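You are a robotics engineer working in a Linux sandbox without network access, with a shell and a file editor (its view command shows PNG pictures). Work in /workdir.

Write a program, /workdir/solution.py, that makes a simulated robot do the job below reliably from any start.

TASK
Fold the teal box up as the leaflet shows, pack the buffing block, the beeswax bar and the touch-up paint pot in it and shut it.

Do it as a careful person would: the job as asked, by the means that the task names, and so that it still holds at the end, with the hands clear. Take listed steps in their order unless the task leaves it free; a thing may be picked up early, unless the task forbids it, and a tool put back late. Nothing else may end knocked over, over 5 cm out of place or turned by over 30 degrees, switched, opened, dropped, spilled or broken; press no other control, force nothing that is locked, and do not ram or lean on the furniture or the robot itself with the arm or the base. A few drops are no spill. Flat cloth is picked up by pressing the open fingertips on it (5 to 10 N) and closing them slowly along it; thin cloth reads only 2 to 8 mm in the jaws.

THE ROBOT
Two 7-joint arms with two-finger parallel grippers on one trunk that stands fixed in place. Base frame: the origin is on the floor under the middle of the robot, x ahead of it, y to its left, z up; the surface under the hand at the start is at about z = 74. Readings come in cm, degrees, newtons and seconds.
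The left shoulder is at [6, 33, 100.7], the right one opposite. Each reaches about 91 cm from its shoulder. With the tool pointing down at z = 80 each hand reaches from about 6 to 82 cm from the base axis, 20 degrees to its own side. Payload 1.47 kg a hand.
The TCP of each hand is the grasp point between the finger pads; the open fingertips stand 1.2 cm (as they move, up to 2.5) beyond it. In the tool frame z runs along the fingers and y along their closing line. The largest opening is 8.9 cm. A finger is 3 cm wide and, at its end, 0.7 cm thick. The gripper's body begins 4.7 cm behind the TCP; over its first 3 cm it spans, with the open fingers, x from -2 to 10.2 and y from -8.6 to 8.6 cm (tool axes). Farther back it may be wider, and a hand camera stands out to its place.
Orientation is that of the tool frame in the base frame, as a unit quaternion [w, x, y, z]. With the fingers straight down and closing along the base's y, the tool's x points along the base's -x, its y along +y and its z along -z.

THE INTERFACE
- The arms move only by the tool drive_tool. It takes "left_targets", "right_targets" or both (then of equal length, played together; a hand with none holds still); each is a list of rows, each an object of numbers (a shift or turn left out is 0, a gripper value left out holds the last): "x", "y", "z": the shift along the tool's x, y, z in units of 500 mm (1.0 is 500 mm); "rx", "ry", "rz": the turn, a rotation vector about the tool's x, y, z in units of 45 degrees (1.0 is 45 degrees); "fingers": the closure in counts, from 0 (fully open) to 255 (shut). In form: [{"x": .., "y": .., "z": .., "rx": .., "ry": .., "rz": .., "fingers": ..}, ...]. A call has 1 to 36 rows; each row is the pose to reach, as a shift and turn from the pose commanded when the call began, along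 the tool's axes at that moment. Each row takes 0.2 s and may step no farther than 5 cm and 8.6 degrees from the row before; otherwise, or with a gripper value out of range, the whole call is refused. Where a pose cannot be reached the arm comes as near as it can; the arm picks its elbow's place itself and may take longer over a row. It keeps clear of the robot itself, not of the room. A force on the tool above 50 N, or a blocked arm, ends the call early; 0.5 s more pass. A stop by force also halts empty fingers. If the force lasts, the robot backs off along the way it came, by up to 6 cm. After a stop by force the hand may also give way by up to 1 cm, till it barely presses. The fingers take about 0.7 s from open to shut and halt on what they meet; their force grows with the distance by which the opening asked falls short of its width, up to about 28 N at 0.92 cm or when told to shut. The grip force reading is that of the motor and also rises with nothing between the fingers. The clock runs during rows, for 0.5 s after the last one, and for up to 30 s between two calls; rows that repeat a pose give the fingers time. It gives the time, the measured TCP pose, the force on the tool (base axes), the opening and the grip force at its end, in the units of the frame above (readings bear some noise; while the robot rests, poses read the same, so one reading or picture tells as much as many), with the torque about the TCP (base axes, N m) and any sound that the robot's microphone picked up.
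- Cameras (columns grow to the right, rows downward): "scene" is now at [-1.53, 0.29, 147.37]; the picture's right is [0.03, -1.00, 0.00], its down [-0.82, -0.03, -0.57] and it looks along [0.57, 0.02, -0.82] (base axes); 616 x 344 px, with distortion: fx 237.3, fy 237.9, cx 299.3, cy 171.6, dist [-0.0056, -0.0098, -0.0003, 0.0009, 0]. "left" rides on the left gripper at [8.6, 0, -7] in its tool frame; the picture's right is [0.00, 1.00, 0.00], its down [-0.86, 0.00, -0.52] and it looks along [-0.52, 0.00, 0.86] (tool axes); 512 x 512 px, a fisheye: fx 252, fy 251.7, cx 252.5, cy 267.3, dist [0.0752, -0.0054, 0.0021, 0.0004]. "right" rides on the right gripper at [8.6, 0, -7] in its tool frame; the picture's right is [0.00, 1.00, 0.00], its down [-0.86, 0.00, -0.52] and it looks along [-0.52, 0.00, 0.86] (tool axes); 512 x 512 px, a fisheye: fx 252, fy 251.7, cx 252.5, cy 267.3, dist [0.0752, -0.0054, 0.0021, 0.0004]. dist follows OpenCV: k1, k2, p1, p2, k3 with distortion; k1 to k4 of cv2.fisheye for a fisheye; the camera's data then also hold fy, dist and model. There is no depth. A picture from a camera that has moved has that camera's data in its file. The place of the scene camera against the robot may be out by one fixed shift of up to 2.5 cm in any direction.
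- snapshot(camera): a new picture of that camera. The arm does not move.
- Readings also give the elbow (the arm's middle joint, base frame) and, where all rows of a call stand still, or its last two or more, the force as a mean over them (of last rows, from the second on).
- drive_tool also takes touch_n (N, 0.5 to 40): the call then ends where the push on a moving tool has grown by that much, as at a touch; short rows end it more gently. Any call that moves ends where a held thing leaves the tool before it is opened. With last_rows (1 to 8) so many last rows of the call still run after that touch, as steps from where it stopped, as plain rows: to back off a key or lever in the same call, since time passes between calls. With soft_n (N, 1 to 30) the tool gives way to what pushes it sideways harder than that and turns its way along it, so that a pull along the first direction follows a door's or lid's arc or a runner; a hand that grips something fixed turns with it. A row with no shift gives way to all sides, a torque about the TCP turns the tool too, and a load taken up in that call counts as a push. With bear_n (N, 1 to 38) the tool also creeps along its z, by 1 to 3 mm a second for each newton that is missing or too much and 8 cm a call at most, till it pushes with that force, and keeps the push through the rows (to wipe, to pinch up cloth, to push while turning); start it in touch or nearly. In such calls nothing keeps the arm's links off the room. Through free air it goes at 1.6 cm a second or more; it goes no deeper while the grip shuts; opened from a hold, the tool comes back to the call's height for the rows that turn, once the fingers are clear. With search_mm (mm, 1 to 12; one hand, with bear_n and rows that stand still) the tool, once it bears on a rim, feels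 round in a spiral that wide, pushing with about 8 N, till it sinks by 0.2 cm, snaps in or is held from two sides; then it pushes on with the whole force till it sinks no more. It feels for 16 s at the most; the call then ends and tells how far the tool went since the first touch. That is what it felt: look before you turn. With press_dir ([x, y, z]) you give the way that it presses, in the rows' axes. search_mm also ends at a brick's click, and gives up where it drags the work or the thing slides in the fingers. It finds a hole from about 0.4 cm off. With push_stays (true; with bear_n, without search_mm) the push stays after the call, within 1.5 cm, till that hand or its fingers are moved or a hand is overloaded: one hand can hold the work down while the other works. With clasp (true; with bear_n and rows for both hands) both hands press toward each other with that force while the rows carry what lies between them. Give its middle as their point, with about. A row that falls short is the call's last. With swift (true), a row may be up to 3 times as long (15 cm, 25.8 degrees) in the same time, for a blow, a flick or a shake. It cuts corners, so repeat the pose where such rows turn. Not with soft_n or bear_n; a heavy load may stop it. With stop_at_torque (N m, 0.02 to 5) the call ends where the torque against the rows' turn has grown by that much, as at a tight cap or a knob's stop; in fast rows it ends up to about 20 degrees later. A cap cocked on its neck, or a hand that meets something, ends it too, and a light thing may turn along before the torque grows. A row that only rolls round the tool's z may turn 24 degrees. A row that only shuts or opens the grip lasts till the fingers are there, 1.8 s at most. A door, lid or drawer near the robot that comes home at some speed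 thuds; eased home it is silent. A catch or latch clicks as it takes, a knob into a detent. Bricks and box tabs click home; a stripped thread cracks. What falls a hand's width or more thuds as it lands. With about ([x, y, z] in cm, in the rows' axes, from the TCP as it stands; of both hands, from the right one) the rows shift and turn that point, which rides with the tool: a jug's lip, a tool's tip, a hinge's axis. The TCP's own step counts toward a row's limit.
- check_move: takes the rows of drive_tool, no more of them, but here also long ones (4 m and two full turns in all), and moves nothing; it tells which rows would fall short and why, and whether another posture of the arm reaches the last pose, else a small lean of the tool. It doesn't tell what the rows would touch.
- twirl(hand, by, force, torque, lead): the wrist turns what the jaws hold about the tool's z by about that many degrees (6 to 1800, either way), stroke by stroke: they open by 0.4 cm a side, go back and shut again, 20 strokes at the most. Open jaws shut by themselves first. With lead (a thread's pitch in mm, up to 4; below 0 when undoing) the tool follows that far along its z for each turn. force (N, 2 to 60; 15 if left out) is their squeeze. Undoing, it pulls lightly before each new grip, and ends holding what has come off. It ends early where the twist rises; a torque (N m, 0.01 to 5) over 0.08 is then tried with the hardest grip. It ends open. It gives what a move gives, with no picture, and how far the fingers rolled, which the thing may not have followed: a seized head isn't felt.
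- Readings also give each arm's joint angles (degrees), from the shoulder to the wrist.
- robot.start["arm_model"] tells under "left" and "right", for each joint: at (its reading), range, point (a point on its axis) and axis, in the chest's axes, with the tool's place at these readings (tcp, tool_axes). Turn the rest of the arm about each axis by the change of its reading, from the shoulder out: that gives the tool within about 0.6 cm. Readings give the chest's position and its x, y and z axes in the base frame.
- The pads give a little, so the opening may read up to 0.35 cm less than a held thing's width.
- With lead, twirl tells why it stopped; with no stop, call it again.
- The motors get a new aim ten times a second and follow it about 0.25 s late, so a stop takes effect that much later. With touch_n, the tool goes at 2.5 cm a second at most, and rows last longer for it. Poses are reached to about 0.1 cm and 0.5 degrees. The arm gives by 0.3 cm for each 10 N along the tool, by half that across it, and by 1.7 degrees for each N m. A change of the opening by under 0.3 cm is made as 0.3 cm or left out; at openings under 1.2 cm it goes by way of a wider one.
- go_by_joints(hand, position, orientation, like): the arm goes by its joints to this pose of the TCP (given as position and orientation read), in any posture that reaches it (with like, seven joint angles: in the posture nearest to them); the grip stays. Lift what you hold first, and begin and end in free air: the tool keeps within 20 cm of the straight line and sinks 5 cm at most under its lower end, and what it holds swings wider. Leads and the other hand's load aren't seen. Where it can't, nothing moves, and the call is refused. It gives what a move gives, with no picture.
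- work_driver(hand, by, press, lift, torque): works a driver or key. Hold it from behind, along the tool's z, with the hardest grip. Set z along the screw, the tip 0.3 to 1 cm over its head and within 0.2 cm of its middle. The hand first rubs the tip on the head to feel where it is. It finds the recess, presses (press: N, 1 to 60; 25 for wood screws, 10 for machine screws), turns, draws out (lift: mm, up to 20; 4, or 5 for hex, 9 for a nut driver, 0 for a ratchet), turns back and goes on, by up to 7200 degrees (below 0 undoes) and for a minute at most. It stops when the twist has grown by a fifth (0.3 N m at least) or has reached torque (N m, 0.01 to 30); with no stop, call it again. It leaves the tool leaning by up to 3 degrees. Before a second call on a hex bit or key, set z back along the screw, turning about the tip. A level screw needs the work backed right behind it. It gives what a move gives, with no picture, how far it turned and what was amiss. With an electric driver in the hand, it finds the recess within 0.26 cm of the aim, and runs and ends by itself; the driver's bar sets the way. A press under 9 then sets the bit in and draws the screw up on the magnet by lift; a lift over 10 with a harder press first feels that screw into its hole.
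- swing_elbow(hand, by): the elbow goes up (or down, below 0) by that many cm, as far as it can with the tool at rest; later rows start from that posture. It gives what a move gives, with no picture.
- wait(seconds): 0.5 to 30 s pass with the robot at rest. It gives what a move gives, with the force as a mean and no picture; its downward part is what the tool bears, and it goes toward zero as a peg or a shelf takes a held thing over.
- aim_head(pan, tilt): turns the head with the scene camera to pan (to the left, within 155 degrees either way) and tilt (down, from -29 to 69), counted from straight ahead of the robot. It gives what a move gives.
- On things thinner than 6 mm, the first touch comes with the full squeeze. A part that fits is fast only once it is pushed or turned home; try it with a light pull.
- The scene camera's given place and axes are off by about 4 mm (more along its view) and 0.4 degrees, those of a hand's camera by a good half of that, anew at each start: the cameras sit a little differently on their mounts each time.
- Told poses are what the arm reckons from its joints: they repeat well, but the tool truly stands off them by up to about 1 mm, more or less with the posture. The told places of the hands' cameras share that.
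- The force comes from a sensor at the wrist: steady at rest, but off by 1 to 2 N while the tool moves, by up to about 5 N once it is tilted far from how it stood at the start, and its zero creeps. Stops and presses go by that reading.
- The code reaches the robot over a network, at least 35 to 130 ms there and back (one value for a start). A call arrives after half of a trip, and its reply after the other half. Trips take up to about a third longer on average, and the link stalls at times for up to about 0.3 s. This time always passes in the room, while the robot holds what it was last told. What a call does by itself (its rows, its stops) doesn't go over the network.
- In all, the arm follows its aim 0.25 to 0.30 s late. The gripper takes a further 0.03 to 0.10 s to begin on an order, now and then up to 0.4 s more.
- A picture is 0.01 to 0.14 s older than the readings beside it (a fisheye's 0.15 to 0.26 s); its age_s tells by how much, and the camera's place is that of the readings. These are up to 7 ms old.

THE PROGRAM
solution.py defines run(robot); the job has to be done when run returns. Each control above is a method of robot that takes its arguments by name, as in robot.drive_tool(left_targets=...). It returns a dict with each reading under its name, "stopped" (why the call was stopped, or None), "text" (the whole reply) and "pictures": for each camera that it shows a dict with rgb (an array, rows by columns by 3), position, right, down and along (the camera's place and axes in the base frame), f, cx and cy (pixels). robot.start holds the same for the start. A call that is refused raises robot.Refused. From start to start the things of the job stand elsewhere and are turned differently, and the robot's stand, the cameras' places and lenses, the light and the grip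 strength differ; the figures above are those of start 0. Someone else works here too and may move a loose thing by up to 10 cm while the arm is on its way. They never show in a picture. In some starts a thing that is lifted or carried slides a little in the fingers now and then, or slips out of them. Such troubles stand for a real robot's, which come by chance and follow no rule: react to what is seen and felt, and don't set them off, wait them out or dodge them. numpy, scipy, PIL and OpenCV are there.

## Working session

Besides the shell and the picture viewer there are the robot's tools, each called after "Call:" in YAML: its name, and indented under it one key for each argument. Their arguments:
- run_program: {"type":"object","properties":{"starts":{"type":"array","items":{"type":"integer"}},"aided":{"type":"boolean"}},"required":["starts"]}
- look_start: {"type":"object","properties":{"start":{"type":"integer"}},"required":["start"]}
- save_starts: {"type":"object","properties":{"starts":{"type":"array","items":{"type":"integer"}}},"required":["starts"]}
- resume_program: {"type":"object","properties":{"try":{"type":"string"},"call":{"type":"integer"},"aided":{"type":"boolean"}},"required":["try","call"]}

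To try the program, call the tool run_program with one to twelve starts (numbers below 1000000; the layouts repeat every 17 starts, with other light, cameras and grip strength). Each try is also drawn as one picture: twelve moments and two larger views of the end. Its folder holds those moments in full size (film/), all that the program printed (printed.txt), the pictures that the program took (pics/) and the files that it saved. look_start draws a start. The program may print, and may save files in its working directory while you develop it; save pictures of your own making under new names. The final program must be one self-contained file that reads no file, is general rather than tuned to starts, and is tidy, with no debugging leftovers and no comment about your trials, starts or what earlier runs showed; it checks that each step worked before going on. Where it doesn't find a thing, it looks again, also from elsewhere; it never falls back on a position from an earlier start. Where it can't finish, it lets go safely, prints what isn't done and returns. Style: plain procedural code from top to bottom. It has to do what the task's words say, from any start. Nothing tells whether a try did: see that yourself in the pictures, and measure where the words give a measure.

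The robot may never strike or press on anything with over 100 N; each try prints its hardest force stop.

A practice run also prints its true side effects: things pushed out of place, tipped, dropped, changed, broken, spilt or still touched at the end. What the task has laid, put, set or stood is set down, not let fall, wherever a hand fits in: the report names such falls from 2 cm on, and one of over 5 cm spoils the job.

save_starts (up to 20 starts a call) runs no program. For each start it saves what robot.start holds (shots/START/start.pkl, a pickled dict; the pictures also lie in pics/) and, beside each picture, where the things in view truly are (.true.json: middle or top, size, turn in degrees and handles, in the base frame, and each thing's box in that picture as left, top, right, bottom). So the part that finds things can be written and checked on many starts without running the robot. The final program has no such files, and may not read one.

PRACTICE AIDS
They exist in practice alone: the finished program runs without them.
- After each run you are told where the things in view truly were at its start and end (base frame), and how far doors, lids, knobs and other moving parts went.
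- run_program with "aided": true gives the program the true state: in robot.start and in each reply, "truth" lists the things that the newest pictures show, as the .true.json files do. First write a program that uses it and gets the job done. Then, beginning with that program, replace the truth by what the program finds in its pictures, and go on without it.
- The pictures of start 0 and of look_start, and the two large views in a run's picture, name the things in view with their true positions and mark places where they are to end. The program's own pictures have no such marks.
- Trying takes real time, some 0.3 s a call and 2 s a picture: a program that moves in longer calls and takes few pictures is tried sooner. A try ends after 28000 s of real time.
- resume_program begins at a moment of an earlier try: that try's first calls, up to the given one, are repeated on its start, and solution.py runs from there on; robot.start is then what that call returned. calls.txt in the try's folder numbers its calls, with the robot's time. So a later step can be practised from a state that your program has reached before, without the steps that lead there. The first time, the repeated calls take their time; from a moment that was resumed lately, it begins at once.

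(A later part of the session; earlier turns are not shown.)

```bash
cd /workdir && sed -n 1,420p solution.py
```

```text
"""Fold the teal mailer box, pack the three goods in it and shut it.

Lengths are in cm and angles in degrees. The box frame has its origin on the table
under the middle of the box's base, x along the front wall to the right and y toward the lid.
"""
import re

import cv2
import numpy as np
from scipy.optimize import least_squares
from scipy.spatial.transform import Rotation

HANDS = ('left', 'right')
SIDE = {'left': -1, 'right': 1}
OTHER = {'left': 'right', 'right': 'left'}
SHOULDER = {'left': (6, 33), 'right': (6, -33)}
ELBOW_OUT = {'left': 20, 'right': 5}
CARD = 0.3
BOARD = 0.9
MIDDLE = np.array([0, 6.25, 0])

# The right half of the flat blank: parent panel, a point of the crease, the way outward, outline.
HALF_BLANK = {
    'base': (None, (0, 0), (0, 1), [(8.65, -7.4), (8.65, 7.4)]),
    'front wall': ('base', (0, -7.4), (0, -1), [(8.65, -12.2), (8.65, -7.4)]),
    'wall top': ('front wall', (0, -12.2), (0, -1), [(8.2, -12.87), (8.2, -12.2)]),
    'inner wall': ('wall top', (0, -12.87), (0, -1), [(8.2, -17.5), (8.2, -12.87)]),
    'back wall': ('base', (0, 7.4), (0, 1), [(8.65, 7.4), (8.65, 12.2)]),
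    'lid': ('back wall', (0, 12.2), (0, 1), [(8.2, 12.2), (8.2, 26.05)]),
    'flap': ('lid', (0, 26.05), (0, 1), [(7.7, 26.05), (6.6, 30)]),
    '* side': ('base', (8.65, 0), (1, 0), [(8.65, -7.07), (13.45, -7.07), (13.45, 7.07), (8.65, 7.07)]),
    '* front ear': ('* side', (0, -7.07), (0, -1),
                    [(8.9, -12.95), (12.4, -12.95), (13.3, -11.5), (13.3, -7.07), (8.9, -7.07)]),
    '* back ear': ('* side', (0, 7.07), (0, 1), [(8.9, 7.07), (13.3, 7.07), (13.3, 11), (12.4, 12.5), (8.9, 12.5)]),
    '* wing': ('lid', (8.2, 0), (1, 0),
               [(8.2, 12.45), (9, 12.8), (10.3, 13.9), (11.4, 15.3), (12.2, 16.9), (12.2, 23.7), (8.2, 25.3)]),
}

# Length, width and height of each good, and its place in the box.
GOODS = {
    'buffing block': (6.8, 4.2, 2.0, (-3.2, 2.4)),
    'beeswax bar': (7.0, 3.2, 2.0, (2.2, -2.7)),
    'touch-up paint pot': (4.2, 4.2, 2.5, (4.0, 2.6)),
}

# What the program knows: the robot's last reply, the poses commanded, the box and its creases.
now = {}


class Trouble(Exception):
    """A step did not work."""


def cos(degrees):
    return np.cos(np.radians(degrees))


def sin(degrees):
    return np.sin(np.radians(degrees))


def wrap(degrees, period=360):
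    return (degrees + period / 2) % period - period / 2


def turn(vector):
    """Rotation matrix of a rotation vector in degrees."""
    return Rotation.from_rotvec(vector, degrees=True).as_matrix()


def to_base(points, place=None):
    """Points of the box frame in the base frame; place is the box's x, y and yaw."""
    x, y, yaw = now['box'] if place is None else place
    return np.asarray(points, float) @ turn([0, 0, yaw]).T + [x, y, now['table']]


def to_box(points):
    x, y, yaw = now['box']
    return (np.asarray(points, float) - [x, y, now['table']]) @ turn([0, 0, yaw])


# ---------------------------------------------------------------- moving
# A pose is [x, y, z, heading, lean x, lean y, gap] in the base frame: the place of the TCP, the way the
# camera sticks out, how far the hand leans over from upright, and the opening of the fingers.

def attitude(pose):
    return turn([-pose[5], pose[4], 0]) @ turn([0, 0, pose[3]]) @ np.diag([1, -1, -1])


def measured(hand):
    reply = now['reply']
    rotation = Rotation.from_quat(np.roll(reply[hand + '_orientation'], -1)).as_matrix()
    up = -rotation[:, 2]
    level = np.hypot(up[0], up[1]) + 1e-9
    lean = up[:2] / level * np.degrees(np.arctan2(level, up[2]))
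    ahead = turn([lean[1], -lean[0], 0]) @ rotation[:, 0]
    heading = np.degrees(np.arctan2(ahead[1], ahead[0]))
    return np.array([*reply[hand + '_position'], heading, *lean, now['pose'][hand][6]])


def finger_reach(gap):
    """How far the fingertips stand beyond the TCP."""
    return np.sqrt(30.25 - (gap / 2 - 0.8) ** 2) - 2.941


def tip(x, y, z, heading, lean=(0, 0), gap=0.0, spot=(0, 0), place=None):
    """The pose that puts the fingertips, or a spot beside their middle, on a point of the box frame."""
    yaw = (now['box'] if place is None else place)[2]
    pose = np.array([0, 0, 0, wrap(heading + yaw), *(turn([0, 0, yaw])[:2, :2] @ lean), gap])
    pose[:3] = to_base([x, y, z], place) - attitude(pose) @ [*spot, finger_reach(gap)]
    return pose


def felt_tip(hand):
    """Where the fingertips are, in the box frame."""
    pose = measured(hand)
    return to_box(pose[:3] + attitude(pose)[:, 2] * finger_reach(opening(hand)))


def felt_force(hand):
    return np.array(now['reply'][hand + '_wrist_force']) @ turn([0, 0, now['box'][2]])


def opening(hand):
    return now['reply'][hand + '_opening']


def shifted(hand, x=0.0, y=0.0, z=0.0, gap=None):
    """The commanded pose, shifted along the box's axes."""
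    pose = now['pose'][hand].copy()
    pose[:3] += turn([0, 0, now['box'][2]]) @ [x, y, z]
    pose[6] = pose[6] if gap is None else gap
    return pose


def row(start, pose):
    axes = attitude(start)
    shift = (pose[:3] - start[:3]) @ axes / 50
    twist = Rotation.from_matrix(axes.T @ attitude(pose)).as_rotvec(degrees=True) / 45
    values = [*shift, *twist, np.clip(255 * (1 - pose[6] / 8.87), 0, 255)]
    return dict(zip(('x', 'y', 'z', 'rx', 'ry', 'rz', 'fingers'), map(float, values)))


def move(paths, step=4.0, loaded=False, **options):
    """Take one hand or both through their lists of poses, by at most step cm a row; loaded, if a good is carried.
    Tells whether they got to the end, which they do not if a touch was asked for and felt."""
    rows = {hand: [] for hand in paths}
    for poses in zip(*paths.values()):
        starts = [(rows[hand] or [now['pose'][hand]])[-1] for hand in paths]
        count = max(max(np.linalg.norm(way[:3]) / step, (abs(way[3]) + np.linalg.norm(way[4:6])) / 8, 1)
                    for way in np.subtract(poses, starts))
        for hand, start, pose in zip(paths, starts, poses):
            rows[hand] += list(np.linspace([*start[:6], pose[6]], pose, int(np.ceil(count)) + 1)[1:])
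    while any(rows.values()):
        targets = {hand + '_targets': [row(now['pose'][hand], pose) for pose in rows[hand][:36]] for hand in paths}
        reply = now['reply'] = now['robot'].drive_tool(**targets, **options)
        now['clicks'] += reply['text'].count('click')
        for hand in paths:
            now['pose'][hand] = rows[hand][:36][-1]
        if 'out of reach' in reply['text']:
            now['pose'].update({hand: measured(hand) for hand in paths})
            raise Trouble('a pose is out of reach')
        if reply['stopped']:
            intended, now['pose'] = now['pose'], {hand: measured(hand) for hand in HANDS}
            let_go = re.search(r'row (\d+).*left the tool', reply['text'])
            if let_go and loaded:
                raise Trouble('it slipped out of the fingers')
            if let_go:
                # Card slipping off the fingers stops the call and relaxes both arms, so both take up their poses again.
                rest = {hand: rows[hand][int(let_go[1]) - 1:] for hand in paths}
                count = max(map(len, rest.values()))
                return move({hand: rest.get(hand, [intended[hand]] * count) for hand in HANDS}, step, **options)
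            if 'touch_n' in options:
                return False
            raise Trouble('a hand met something')
        rows = {hand: rows[hand][36:] for hand in paths}
    return True


def pause(seconds):
    now['reply'] = now['robot'].wait(seconds=seconds)


def take_posture(hand, pose, twist):
    """Go to a pose by the joints, with the elbow up, the third joint near twist and the wrist far from its limits."""
    x, y = pose[:2] - SHOULDER[hand]
    swing, beyond = SIDE[hand] * np.degrees(np.arctan2(y, x)), np.hypot(x, y) - 45
    like = [swing - twist, 1.8 * beyond, twist, 120 - 2 * beyond, 0, 60, swing - SIDE[hand] * pose[3]]
    now['reply'] = now['robot'].go_by_joints(
        hand=hand, position=pose[:3].tolist(), like=list(map(float, like)),
        orientation=np.roll(Rotation.from_matrix(attitude(pose)).as_quat(), 1).tolist())
    now['pose'][hand] = measured(hand)


def raise_hands(height):
    """Let go of what the fingers hold, and lift the fingertips straight up to at least that height."""
    holding = [hand for hand in HANDS if opening(hand) > now['pose'][hand][6] + 0.15]
    if holding:
        move({hand: [shifted(hand, gap=min(opening(hand) + 2.5, 8.87))] * 3 for hand in holding})
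    tips = {hand: to_box(pose[:3] + attitude(pose)[:, 2] * finger_reach(pose[6])) for hand, pose in now['pose'].items()}
    move({hand: [shifted(hand, z=height - tips[hand][2])] for hand in HANDS if tips[hand][2] < height - 1}, step=3)


def hold_down(hand, x, y, heading, lean, force=28):
    """Press the card onto the table with the shut fingers, braced against a push from the side they lean away from."""
    move({hand: [tip(x, y, z, heading, lean) for z in (12, 1.2)]})
    wanted = felt_force(hand) + force * np.array([*np.sign(lean) * 0.2, 1])
    for _ in range(7):
        excess = felt_force(hand) - wanted
        if np.abs(excess).max() < 2.5:
            break
        move({hand: [shifted(hand, *excess * 0.045)]}, step=0.4)
    if excess[2] < -force / 2:
        raise Trouble('there is nothing to press on')


# ---------------------------------------------------------------- seeing

def blank_panels():
    """All panels: parent, crease point, crease axis, points round the outline and their outward normals."""
    panels = {}
    for name, (parent, crease, outward, outline) in HALF_BLANK.items():
        for hand in HANDS if '*' in name else ['right']:
            mirror = np.array([SIDE[hand], 1, 0])
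            corners = np.array([(x, y, 0) for x, y in outline])
            if '*' not in name:
                corners = np.vstack([corners, corners[::-1] * [-1, 1, 0]])
            points, normals = [], []
            for a, b in zip(corners, np.roll(corners, -1, axis=0)):
                length = np.linalg.norm(b - a)
                for k, share in enumerate(np.linspace(0, 1, int(length / 0.8) + 2, endpoint=False)):
                    points.append(a + share * (b - a))
                    normals.append(np.cross(b - a, [0, 0, 1]) / length * (k > 0))
            panels[name.replace('*', hand)] = (
                parent and parent.replace('*', hand), np.array([*crease, 0]) * mirror,
                np.cross(np.array([*outward, 0]) * mirror, [0, 0, 1]), points * mirror, normals * mirror)
    return panels


PANELS = blank_panels()


def folded_panels(place, folds):
    """Each panel's rotation and shift from the flat blank into the base frame."""
    frames = {None: (turn([0, 0, place[2]]), to_base([0, 0, CARD / 2], place))}
    for name, (parent, crease, axis, _, _) in PANELS.items():
        rotation, shift = frames[parent]
        if folds[name]:
            bend = turn(axis * folds[name])
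            rotation, shift = rotation @ bend, shift + rotation @ (crease - bend @ crease)
        frames[name] = rotation, shift
    return frames


def make_view(hand, picture):
    """A hand camera's picture, balanced on the gripper's white body, with its teal and its wood marked."""
    rgb = cv2.GaussianBlur(picture['rgb'].astype(np.float32), (0, 0), 0.8)
    white = np.median(rgb[-45:-15, 190:320].reshape(-1, 3), axis=0)
    rgb *= white.mean() / white
    cyan = (rgb[..., 1] + rgb[..., 2]) / 2 - rgb[..., 0]
    hue = cyan / (rgb.sum(axis=2) + 30)
    return dict(picture, hand=hand, rgb=rgb, cyan=cyan, teal=hue > 0.08, wood=hue < -0.04)


def camera(view, mounts=None):
    """The camera's place and its axes (as columns), corrected for how it sits on its mount."""
    mount = (mounts or now['mounts'])[view['hand']]
    axes = np.column_stack([view['right'], view['down'], view['along']])
    return view['position'] + axes @ mount[:3], axes @ turn(mount[3:])


def project(view, points, mounts=None):
    place, axes = camera(view, mounts)
    seen = (points - place) @ axes
    radius = np.hypot(seen[..., 0], seen[..., 1]) + 1e-9
    angle = np.arctan2(radius, seen[..., 2])
    angle *= np.polyval([*view['dist'][3::-1], 1], angle ** 2)
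    return seen[..., :2] * (angle / radius)[..., None] * [view['f'], view['fy']] + [view['cx'], view['cy']]


def sample(image, pixels):
    pixels = pixels.astype(np.float32)
    return cv2.remap(image.astype(np.float32), pixels[..., 0], pixels[..., 1], cv2.INTER_LINEAR)


def faces(view, frames):
    """The outline of the face that each panel shows to the camera."""
    outlines = []
    for name, panel in PANELS.items():
        rotation, shift = frames[name]
        facing = np.sign((view['position'] - shift) @ rotation[:, 2])
        outlines.append((panel[3] + [0, 0, facing * CARD / 2]) @ rotation.T + shift)
    return outlines


def silhouette(view, frames):
    mask = np.zeros(view['teal'].shape, np.uint8)
    outlines = faces(view, frames)
    pixels = np.round(project(view, np.vstack(outlines)) * 8).astype(np.int32)
    for polygon in np.split(pixels, np.cumsum([len(outline) for outline in outlines])[:-1]):
        cv2.fillPoly(mask, [polygon], 1, shift=3)
    return mask > 0


def agreement(views, place, folds):
    """Teal pixels less wood pixels that the box would cover."""
    frames = folded_panels(place, folds)
    masks = [silhouette(view, frames) for view in views]
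    return sum(np.count_nonzero(mask & view['teal']) - np.count_nonzero(mask & view['wood'])
               for mask, view in zip(masks, views))


def climb(views, place):
    """Shift and turn the box from a rough place until it covers the most teal."""
    best = agreement(views, place, now['folds'])
    for step in (3, 1.5, 0.7):
        moved = True
        while moved:
            moved = False
            for change in np.vstack([np.diag([1, 1, 4]), np.diag([-1, -1, -4])]) * step:
                score = agreement(views, place + change, now['folds'])
                if score > best:
                    best, place, moved = score, place + change, True
    return best, place


def table_map(view, image, height=0.0):
    """An image laid onto a level plane, in half-centimetre cells, and the cells' x and y."""
    x, y = np.meshgrid(np.arange(10, 100, 0.5), np.arange(-50, 70, 0.5), indexing='ij')
    return sample(image, project(view, np.dstack([x, y, np.full_like(x, now['table'] + height)]))), x, y


def search_box(views):
    """Find the box anywhere on the table, starting from the largest teal patch."""
    teal = False
    for view in views:
        seen, x, y = table_map(view, view['teal'])
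        teal = teal | (seen > 0.5)
    count, labels, stats, _ = cv2.connectedComponentsWithStats(teal.astype(np.uint8))
    if count < 2 or stats[1:, cv2.CC_STAT_AREA].max() < 500:
        raise Trouble('the box is not in view')
    patch = labels == 1 + stats[1:, cv2.CC_STAT_AREA].argmax()
    places = [np.array([x[patch].mean() + 5 * sin(yaw), y[patch].mean() - 5 * cos(yaw), yaw])
              for yaw in range(-180, 180, 20)]
    places.sort(key=lambda place: -agreement(views, place, now['folds']))
    now['box'] = max((climb(views, place) for place in places[:5]), key=lambda found: found[0])[1]


def match_edges(view, reach):
    """For the model's silhouette points: which lie near a teal-to-wood edge, that edge's pixels and normals,
    and the share of the points in sight that found one."""
    frames = folded_panels(now['box'], now['folds'])
    points = np.vstack(faces(view, frames))
    outward = np.vstack([panel[4] @ frames[name][0].T for name, panel in PANELS.items()])
    along = np.vstack([np.cross([0, 0, 1], panel[4]) @ frames[name][0].T for name, panel in PANELS.items()])
    pixels = project(view, points)
    normals = (project(view, points + 0.1 * along) - pixels)[:, ::-1] * [1, -1]
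    normals *= np.sign(np.sum(normals * (project(view, points + 0.1 * outward) - pixels), axis=1))[:, None]
    normals /= np.linalg.norm(normals, axis=1)[:, None] + 1e-9
    offsets = np.arange(-reach - 3, reach + 3.1, 0.5)
    lines = pixels[:, None] + normals[:, None] * offsets[:, None]
    covered, teal, wood, cyan = (sample(image, lines) for image in
                                 (silhouette(view, frames), view['teal'], view['wood'], view['cyan']))
    middle = len(offsets) // 2
    on_rim = (covered[:, middle + 5:middle + 14].max(axis=1) < 0.5) & (covered[:, middle - 5] > 0.5)
    step = (cyan[:, 3:-9] - cyan[:, 9:-3]) * (teal[:, :-12] > 0.5) * (wood[:, 12:] > 0.5)
    weight = np.maximum(step - 0.7 * step.max(axis=1)[:, None], 0) * (
        np.abs(np.arange(step.shape[1]) - step.argmax(axis=1)[:, None]) < 5)
    found = on_rim & (step.max(axis=1) > 0)
    in_sight = on_rim & ((wood[:, middle - 5] > 0.5) | (teal[:, middle + 11] > 0.5) | found)
    offset = (weight[found] @ offsets[6:-6]) / weight[found].sum(axis=1)
    return found, pixels[found] + normals[found] * offset[:, None], normals[found], in_sight


def fit_box(views, loose=(), mounts=False):
    """Fit the box's place, the loose creases and, if asked, the cameras' mounts to the edges seen.
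    Gives the share of the outline in sight that fits."""
    first = np.concatenate([now['box'], [now['folds'][name] for name in loose],
                            *(now['mounts'][hand] for hand in HANDS if mounts)])
    spread = np.array([2, 2, 8] + [2] * len(loose) + [0.05, 0.05, 0.05, 0.06, 0.06, 0.06] * 2 * mounts)
    bounds = np.array([8, 8, 30] + [10] * len(loose) + [1.2] * 12 * mounts)

    def unpack(values):
        return (values[:3], dict(now['folds'], **dict(zip(loose, values[3:]))),
                dict(zip(HANDS, values[-12:].reshape(2, 6))) if mounts else now['mounts'])

    def errors(values):
        place, folds, mounted = unpack(values)
        frames = folded_panels(place, folds)
        return np.concatenate([(values - first) / spread * 0.5] + [
            np.sum((project(view, np.vstack(faces(view, frames))[found], mounted) - pixels) * normals, axis=1)
            for view, (found, pixels, normals, _) in zip(views, matches)])

    values, old_mounts = first, now['mounts']
    for reach in (14, 8, 4, 4):
        matches = [match_edges(view, reach) for view in views]
        values = least_squares(errors, values, bounds=(first - bounds, first + bounds), loss='soft_l1',
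                               f_scale=reach / 6, x_scale=spread, max_nfev=8).x
        now['box'], now['folds'], now['mounts'] = unpack(values)
    fitting = np.count_nonzero(np.abs(errors(values)[len(values):]) < 2.5)
    share = fitting / max(sum(match[3].sum() for match in matches), 40)
    if share < 0.8:
        now['mounts'] = old_mounts
    return share


def level_patch(view, centre, size, cell, height):
    """The colours seen on a level plane round centre, its cells' x and y, and which of them lie within size cm."""
    span = np.arange(-size - 5, size + 5, cell)
    x, y = np.meshgrid(centre[0] + span, centre[1] + span, indexing='ij')
    pixels = project(view, np.dstack([x, y, np.full_like(x, now['table'] + height)]))
    return sample(view['rgb'], pixels), x, y, (np.hypot(x - centre[0], y - centre[1]) < size) & (pixels[..., 1] < 400)


def top_filters(length, width, cell, angle):
    """Filters for an oblong or round top: the step inward across each of its four sides, and the mean of its middle."""
    reach = np.arange(-int(5 / cell), int(5 / cell) + 1) * cell
    x, y = np.meshgrid(reach, reach, indexing='ij')
    u, v = x * cos(angle) + y * sin(angle), y * cos(angle) - x * sin(angle)
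    if length > width:
```

```bash
cd /workdir && sed -n 420,830p solution.py
```

```text
    if length > width:
        sides = [(s * u - length / 2, abs(v) < width / 2 - 0.2) for s in (-1, 1)]
        sides += [(s * v - width / 2, abs(u) < length / 2 - 0.2) for s in (-1, 1)]
    else:
        sides = [(np.hypot(u, v) - width / 2, part) for part in (u > abs(v), -u > abs(v), v > abs(u), -v > abs(u))]
    steps = []
    for outside, part in sides:
        inner, outer = (np.maximum(0.25 - abs(outside + shift), 0) * part for shift in (0.25, -0.25))
        steps.append(inner / inner.sum() - outer / outer.sum())
    core = (abs(u) < length / 2 - 0.7) & (abs(v) < width / 2 - 0.7)
    return steps, core / core.sum()


def best_cell(contrasts, allowed, x, y):
    """The score, x and y of the allowed cell where all four sides stand out best."""
    score = (0.7 * np.min(contrasts, axis=0) + 0.3 * np.mean(contrasts, axis=0)) * allowed
    k = score.argmax()
    return score.flat[k], x.flat[k], y.flat[k]


def match_upright(view, name, centre, size, cell, angles, support):
    """The best place for a good's own top, which is brighter than its surroundings: score, x, y and angle."""
    length, width, height, _ = GOODS[name]
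    rgb, x, y, near = level_patch(view, centre, size, cell, support + height)
    light = np.log(rgb[..., 0] + rgb[..., 1] + 20)
    yellow = (rgb[..., 0] - rgb[..., 2]) / (rgb.sum(axis=2) + 20)
    matches = []
    for angle in angles if length > width else [0]:
        steps, core = top_filters(length, width, cell, angle)
        is_white = cv2.filter2D(yellow, -1, core) < 0.065
        contrasts = [cv2.filter2D(light, -1, step) for step in steps]
        matches.append((*best_cell(contrasts, near & (is_white != (name == 'buffing block')), x, y), angle))
    return max(matches)


def match_tipped(views, name, shape, centre, size, cell, angles):
    """The best place for a top of that length, width and height, of any colour but teal, that is alike in both views
    and off the other goods: score, x, y and angle."""
    length, width, height = shape
    (first, x, y, near), (second, *_) = (level_patch(view, centre, size, cell, height) for view in views)
    first, second = np.log(first + 10), np.log(second + 10)
    colour, unlike = (first + second) / 2, np.linalg.norm(first - second, axis=2)
    for other, place in now['goods'].items():
        offsets = np.dstack([x - place[0], y - place[1]]) @ turn([0, 0, place[2]])[:2, :2]
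        near &= (other == name) | np.any(np.abs(offsets) > np.divide(GOODS[other][:2], 2) + 0.8, axis=2)
    matches = []
    for angle in angles if length > width else [0]:
        steps, core = top_filters(length, width, cell, angle)
        is_teal = cv2.filter2D(colour[..., 2] - colour[..., 0], -1, core) > 0.3
        contrasts = [np.tanh(np.linalg.norm(cv2.filter2D(colour, -1, step), axis=2)) for step in steps]
        matches.append((*best_cell(contrasts - cv2.filter2D(unlike, -1, core) / 2, near & ~is_teal, x, y), angle))
    return max(matches)


def spot_goods(view, centre, size, support):
    """The x, y and angle of each good that lies within size cm of centre, on a support of about that height.
    One that has fallen over is taken to lie where it was last measured or set down."""
    found = {name: now['goods'][name] for name in now['tipped']}
    candidates = []
    for name in GOODS.keys() - found.keys():
        _, x, y, angle = match_upright(view, name, centre, size + 3, 0.25, range(0, 180, 8), support)
        candidates.append((*match_upright(view, name, (x, y), 1, 0.1, angle + np.arange(-8, 9, 1.5), support), name))
    for score, x, y, angle, name in sorted(candidates, reverse=True):
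        if score > 0.22 and all(np.hypot(x - other[0], y - other[1]) > 2.8 for other in found.values()):
            found[name] = np.array([x, y, angle])
    return {name: place for name, place in found.items() if np.linalg.norm(place[:2] - centre) < size}


def take_view(hand):
    return make_view(hand, now['robot'].snapshot(camera=hand)['pictures'][hand])


def views_from(poses):
    """Take a picture from each pose. An elbow that has drifted is put back, so that the arms do not meet."""
    move({hand: [pose] for hand, pose in poses.items()})
    for hand, pose in poses.items():
        if abs(now['reply'][hand + '_joint angles'][2] - ELBOW_OUT[hand]) > 20:
            take_posture(hand, pose, ELBOW_OUT[hand])
    pause(0.5)
    return [take_view(hand) for hand in poses]


def box_points():
    frames = folded_panels(now['box'], now['folds'])
    return np.vstack([panel[3] @ frames[name][0].T + frames[name][1] for name, panel in PANELS.items()])


def beside_box(shift, height):
    """Poses left and right of the box from which both cameras see all of it."""
    low, high = box_points().min(axis=0), box_points().max(axis=0)
    place = [*(low + high)[:2] / 2, -90]
    across = min((high[1] - low[1]) / 2, 15)
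    return {hand: tip(across * SIDE[hand], shift, height, 90 - 90 * SIDE[hand], (12 * SIDE[hand], 0), place=place)
            for hand in HANDS}


def over_table(x):
    """Poses from which both cameras see the whole table."""
    z = now['table'] + 34
    return {'left': np.array([x, 26, z, 90, 0, 14, 0]), 'right': np.array([x, -16, z, -90, 0, -10, 0])}


def scan_creases(views, names):
    """Set each of these creases to the angle at which the box covers the most teal and the least wood."""
    for name in names:
        angles = np.arange(-18, 121, 6)
        scores = [agreement(views, now['box'], dict(now['folds'], **{name: angle})) for angle in angles]
        now['folds'][name] = angles[np.argmax(scores - 2 * np.abs(angles - now['folds'][name]))]


def find_flat_blank(x, mounts=False):
    """Look at the table from above, from several places if need be, until the flat blank is found."""
    raise_hands(12)
    for ahead in (0, 8, -4):
        views = views_from(over_table(x + ahead))
        try:
            search_box(views)
        except Trouble:
            continue
        if fit_box(views, mounts=mounts) > 0.7:
            return views
    raise Trouble('the flat box is not to be seen')


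def look(unknown=(), loose=(), guesses=({},), ahead=0):
    """Measure the box's place and the angles of some creases: unknown ones, and loose ones known roughly.
    Each guess is a set of angles that the creases may have come to."""
    height = max(box_points()[:, 2].max() - now['table'] + 4, 15)
    raise_hands(height - 1)
    guesses = [dict(now['folds'], **guess) for guess in guesses]
    for attempt, (shift, rise) in enumerate(((0, 0), (-6, 8), (4, 14))):
        views = views_from(beside_box(ahead + shift, height + rise))
        fits = []
        for guess in guesses:
            now['folds'] = dict(guess)
            if attempt:
                search_box(views)
            fits.append((*climb(views, now['box']), now['folds']))
        _, now['box'], now['folds'] = max(fits, key=lambda fit: fit[0])
        for _ in range(2):
            now['box'] = climb(views, now['box'])[1]
            scan_creases(views, [*unknown, *loose] if attempt else unknown)
            share = fit_box(views, [*unknown, *loose])
        if share > 0.7:
            return views
    raise Trouble('the box does not look as it should')


def calibrate():
    """Find how the hand cameras sit on their mounts, from more views of the flat blank with the wrists turned."""
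    x, y, _ = to_base(MIDDLE)
    place = [np.clip(x - 1, 45, 50), np.clip(y, 11, 22), -90]
    views = []
    for out, heading, lean in (13, -90, 12), (12, 0, 10), (16, 90, 25):
        views += views_from({hand: tip(out * SIDE[hand], 0, 16, 90 + heading * SIDE[hand], (lean * SIDE[hand], 0),
                                       place=place) for hand in HANDS})
    fit_box(views, mounts=True)
    move({hand: [pose] for hand, pose in over_table(48).items()})


# ---------------------------------------------------------------- laying the blank straight

WORK_YAW = -82


def measure_room(views):
    """Find the table's front edge, the foot of the leaflet, and how far the goods and their board reach left."""
    table, paper = False, False
    for view in views:
        bright = view['rgb'].mean(axis=2)
        white = ~view['wood'] & ~view['teal'] & (bright > 0.85 * np.median(bright[view['wood']]))
        blank = silhouette(view, folded_panels(now['box'], now['folds'])).astype(np.uint8)
        white &= cv2.dilate(blank, np.ones((11, 11), np.uint8)) == 0
        white[420:] = False
        seen, x, y = table_map(view, view['wood'] | view['teal'])
        table, paper = table | (seen > 0.5), paper | (table_map(view, white)[0] > 0.5)
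    now['edge'] = x[np.argmax(table[:, (y[0] > -25) & (y[0] < 55)].mean(axis=1) > 0.7), 0]
    paper = (paper & (x > now['edge'] + 40) & (y > -30)).astype(np.uint8)
    paper = cv2.morphologyEx(paper, cv2.MORPH_CLOSE, np.ones((5, 5), np.uint8))
    count, labels, stats, _ = cv2.connectedComponentsWithStats(paper)
    sheets = [k for k in range(1, count) if stats[k, cv2.CC_STAT_AREA] > 300]
    now['far'] = x[np.isin(labels, sheets)].min() if sheets else now['edge'] + 52
    now['right'] = max(now['goods'][name][1] for name in GOODS) + 8


def free_place(yaw):
    """Where the blank, turned so, lies clear of the leaflet and leaves a finger's room beside the board."""
    outline = (np.vstack([panel[3] for panel in PANELS.values()]) - MIDDLE) @ turn([0, 0, yaw]).T
    middle = [max(min(max(now['edge'] + 21, 49), now['far'] - 2.5 - outline[:, 0].max()), 45.5),
              max(17, now['right'] + 4.5 - outline[:, 1].min()), 0]
    return np.array([*(middle - turn([0, 0, yaw]) @ MIDDLE)[:2], yaw])


def feel_table():
    """Touch the blank's base to make sure of the table's height."""
    move({'left': [tip(0, 0, 12, 90 - now['box'][2]), tip(0, 0, 2, 90 - now['box'][2])]})
    if move({'left': [shifted('left', z=-4)]}, step=0.3, touch_n=3):
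        raise Trouble('the table is not where it should be')
    error = felt_tip('left')[2] - CARD
    if abs(error) > 0.25:
        now['table'] += error


def drag_blank(way):
    """Slide the blank with a light press on its base. The fingers slip a little, so they start early and go farther."""
    def finger(along, z):
        return tip(0, 0, z, 90, place=[*(now['box'][:2] + along * way), 0])
    move({'left': [finger(-0.15, z) for z in (12, 1)]})
    move({'left': [finger(-0.15, -0.08)]}, step=0.3)
    move({'left': [finger(1.15, -0.08)]}, step=1.2, touch_n=20)


def turn_blank():
    """Hold the blank lightly between two fingers on opposite edges and carry it toward its working place.
    If the right hand would have to stretch, it takes its edge a little nearer to the robot."""
    start, wanted = now['box'], wrap(WORK_YAW - now['box'][2])
    choices = [(abs(np.clip(slant + wanted, -50, 50) - slant), way, slant)
               for way in (0, 90, 180, 270) for slant in [wrap(start[2] + way + 90)] if abs(slant) <= 52]
    _, way, slant = max(choices)
    total = np.clip(slant + wanted, -50, 50) - slant
    half, middle = (23.75, MIDDLE) if way % 180 else (13.45, [0, 2, 0])
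    away = start - free_place(start[2])

    def finger(hand, share, clearance, z, aside=0.0):
        place = free_place(start[2] + share * total) + away * max(1 - 2 * share, 0)
        x, y, _ = middle + turn([0, 0, way]) @ [SIDE[hand] * (half + 1.45 + clearance), -aside * (hand == 'right'), 0]
        return tip(x, y, z, way + 90 + 90 * SIDE[hand], place=place)
    farthest = max(np.linalg.norm(finger('right', share, 1, 0)[:2] - SHOULDER['right']) for share in (0, 1))
    aside = np.clip(farthest - 66, 0, 4.5)
    move({hand: [finger(hand, 0, 1, z, aside) for z in (12, 1)] for hand in HANDS})
    move({hand: [finger(hand, 0, clearance, 0.02, aside) for clearance in (1, -0.22)] for hand in HANDS}, step=0.4)
    arcs = {hand: [finger(hand, share, -0.22, 0.02, aside) for share in np.linspace(0.1, 1, 19)] for hand in HANDS}
    if move(arcs, step=1.5, touch_n=15):
        move({hand: [finger(hand, 1, 1, z, aside) for z in (0.02, 12)] for hand in HANDS}, step=2)


def lay_blank_straight():
    """Bring the blank, with its lid away from the robot, to where both hands can work on it."""
    for _ in range(20):
        way = (free_place(now['box'][2]) - now['box'])[:2]
        if abs(wrap(WORK_YAW - now['box'][2])) < 5 and np.abs(way).max() < 1.5 and way[0] < 0.8:
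            return
        try:
            if way[0] < -1.5 or way[1] > 1.5:
                drag_blank(np.array([min(way[0], 0), max(way[1], -0.5 * way[0], 0)]))
            else:
                turn_blank()
        except Trouble as trouble:
            print('moving the blank:', trouble)
        find_flat_blank(52)
    raise Trouble('the blank could not be laid straight')


# ---------------------------------------------------------------- folding

# Panels that are lifted by their edge: the hand that does it, a point of the crease, the way outward,
# the width, how hard the edge is squeezed, and the place and lean of the hand that holds the card down.
EDGES = {
    'left side': ('left', (-8.65, 0), 180, 4.8, 0.5, (4, 0), (12, 0)),
    'right side': ('right', (8.65, 0), 0, 4.8, 0.5, (-4, 0), (-12, 0)),
    'front wall': ('right', (4.7, -7.4), 270, 10.3, 0.35, (0, 4.2), (0, 15)),
    'left wing': ('left', (-8.2, 20.3), 180, 4.0, 0.65, (4, 20.3), (12, 0)),
    'right wing': ('right', (8.2, 20.3), 0, 4.0, 0.65, (-4, 20.3), (-12, 0)),
    'flap': ('left', (0, 26.05), 90, 3.95, 0.8, (0, 16), (0, -22)),
}


def hold_beside(name):
    hand, _, way, _, _, spot, lean = EDGES[name]
    heading = {0: 180, 90: 0, 180: 0, 270: 90}[way]
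    hold_down(OTHER[hand], *spot, heading, lean)


def at_crease(name, out, z):
    """The pose that puts the foot of the fingers' flat side so far out from a panel's crease, at height z."""
    _, (x, y), way, *_ = EDGES[name]
    return tip(x + (out + 1.45) * cos(way), y + (out + 1.45) * sin(way), z, 90 if way == 270 else way)


def lift_edge(name, top):
    """Press the fingers' flat side against a panel's edge, so that it sticks there, and swing it up."""
    hand, _, _, width, squeeze, *_ = EDGES[name]
    move({hand: [at_crease(name, width + 1, z) for z in (12, 2, 0.6)]})
    move({hand: [at_crease(name, out, -0.15) for out in (width + 1, width + 1, width - 1.5 * squeeze)]}, step=0.2)
    angles = np.array([5, 15, 25, 35, 45, top])
    radii = width - squeeze * np.array([1.85, 2.15, 2.15, 1.95, 1.45, 0.95])
    move({hand: [at_crease(name, r * cos(angle), r * sin(angle)) for r, angle in zip(radii, angles)]}, step=0.35)


def overfold(name, top, seconds):
    """Get a finger behind a panel and bend it well past where it is to stay, since card springs back by half."""
    hand, _, _, width, *_ = EDGES[name]
    radius = 0.7 * width

    def on_face(angle):
        return at_crease(name, radius * cos(angle) + 0.15 * sin(angle), 0.1 + radius * sin(angle) - 0.15 * cos(angle))
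    hold_beside(name)
    if now['folds'][name] < 25:
        lift_edge(name, 62)
    move({hand: [at_crease(name, width + 0.7, z) for z in (12, 0.7)]})
    move({hand: [at_crease(name, width * cos(angle), width * sin(angle) - 1.4) for angle in (30, 45, 60)]}, step=0.7)
    angles = np.linspace(75, top, 8)
    move({hand: [on_face(angle) for angle in [*angles, top, top]]}, step=0.6)
    pause(seconds)
    move({hand: [on_face(angle) for angle in angles[::-1]] + [at_crease(name, width, 3)]}, step=1.5)


def crease(name, top, seconds, rest):
    """Fold a panel until it stays at about the rest angle by itself."""
    ears = [ear for ear, panel in PANELS.items() if panel[0] == name]
    for _ in range(5):
        try:
            overfold(name, top, seconds)
            now['folds'].update({ear: -22 for ear in ears}, **{name: rest})
        except Trouble as trouble:
            print(f'folding the {name}:', trouble)
        look([name], ears)
        if now['folds'][name] > rest - 15:
            return
    raise Trouble(f'the {name} does not stay folded')


def fold_ear(hand, end, top):
    """Sweep the front (-1) or back (1) ear of that hand's side into the box, round its crease."""
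    def on_ear(angle, z=1.35, clearance=0.0):
        behind = 1.45 * abs(cos(angle)) + 0.7 * abs(sin(angle)) + 0.15 + clearance
        return tip(SIDE[hand] * (8.65 - 3.6 * sin(angle) + behind * cos(angle)),
                   end * (7.07 + 3.6 * cos(angle) + behind * sin(angle)), z, 90 - 90 * SIDE[hand])
    move({hand: [on_ear(-30, 8, 1), on_ear(-30, 1.35, 1)]})
    move({hand: [on_ear(angle) for angle in [*np.linspace(-30, top, 14), top, top]]}, step=1)
    move({hand: [on_ear(angle) for angle in np.linspace(top, 55, 8)] + [on_ear(55, 8)]}, step=2)


def fold_ears(hand):
    """Fold both ears of one side in, and push that side upright again."""
    side, ears = f'{hand} side', {-1: f'{hand} front ear', 1: f'{hand} back ear'}
    for _ in range(4):
        try:
            hold_beside(side)
            for end, ear in ears.items():
                if now['folds'][ear] < 55:
                    fold_ear(hand, end, 174 if end < 0 else 180)
                    now['folds'][ear] = 90
            move({hand: [at_crease(side, out, z) for out, z in ((2.4, 8), (2.4, 2.5), (0, 2.5), (0, 2.5), (2.4, 2.5))]})
        except Trouble as trouble:
            print(f'folding the {hand} ears:', trouble)
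        look(ears.values(), [side], ahead=-6)
        if min(now['folds'][ear] for ear in ears.values()) >= 55:
            return
    raise Trouble(f'the {hand} ears do not stay folded')


def raise_front():
    for _ in range(8):
        try:
            hold_beside('front wall')
            lift_edge('front wall', 70)
            move({'right': [at_crease('front wall', 4.6, 11.5), at_crease('front wall', 11.5, 11.5)]})
            now['folds']['front wall'] = 26
        except Trouble as trouble:
            print('lifting the front wall:', trouble)
        look(['front wall'], ['wall top', 'inner wall'])
        if now['folds']['front wall'] > 17:
            return
    raise Trouble('the front wall does not come up')


def roll_front():
    """Push the front wall upright, and bend the inner wall over its top, with the shut fingers."""
    def finger(y, z, lean):
        return tip(1.5, y, z, 0, (0, -lean))
    move({'right': [finger(-19.5, 12, 0), finger(-19.5, 2, 0)]})
    rise = [finger(-7.4 - 10.3 * cos(angle) + 2 * sin(lean) - 1.25 * cos(lean) + 0.4 * (angle == 90),
                   0.15 + 10.3 * sin(angle) - 2 * cos(lean) - 1.25 * sin(lean), lean)
            for angle, lean in ((25, 0), (35, 4), (45, 9), (60, 15), (75, 15), (90, 15))]
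    over = [finger(-7.4 + 3.5 * sin(angle) - behind * cos(angle), 5.05 + 3.5 * cos(angle) + behind * sin(angle), 15)
            for angle in (20, 45, 70, 90, 105) for behind in [0.15 + 0.7 * abs(cos(angle + 15))]]
    move({'right': rise + over + [finger(-5, 7, 15), finger(-9, 11, 15)]}, step=0.8)


def pinch_front():
    """Reach over the front wall, draw the inner wall down and pinch both together. Tells whether they met."""
    def near_pad(y, z, lean, gap=4.4):
        return tip(1.5, y, z, 0, (0, -lean), gap, (0, gap / 2))
    move({'right': [near_pad(-18, 11, 10), near_pad(-18, 6.5, 10), near_pad(-15, 6.5, 20)]})
    move({'right': [near_pad(*point) for point in ((-13, 6, 25), (-11, 4.4, 31), (-9, 4.2, 31), (-7.6, 4.1, 30),
                                                  (-7.55, 3.5, 20), (-7.55, 2.5, 12), (-7.55, 1.6, 8))]}, step=0.5)
    for z, lean, gap in ((1.0, 4, 3.7), (0.6, 2, 3.1), (0.15, 0, 3.1), (0.2, 0, 2.7), (0.25, 0, 2.3), (0.3, 0, 1.9),
                         (0.35, 0, 1.5), (0.4, 0, 1.1)):
        move({'right': [near_pad(-7.55, z, lean, gap)] * 3}, step=0.5)
    for z in (0.4, 1.0, 1.6, 0.6):
        move({'right': [np.array([*near_pad(-7.55, z, 0, 1)[:6], 0])] * 4}, step=0.3)
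        met = opening('right') < 1.3
        if met:
            break
    move({'right': [near_pad(-9.06, 1, 0, 4)] * 4})
    move({'right': [near_pad(-9.06, 6.5, 8, 4), near_pad(-11, 10, 8, 4)]})
    return met


def press_wall_top(x):
    move({'right': [tip(x, -6.95, z, 0) for z in (12, 5.8)]})
    move({'right': [tip(x, -6.95, z, 0) for z in (4.2, 4.2, 5.8)]}, step=0.2)


def lock_front():
    """Roll the front wall over the ears and press its tabs home."""
    for _ in range(4):
        met = False
        try:
            hold_beside('front wall')
```

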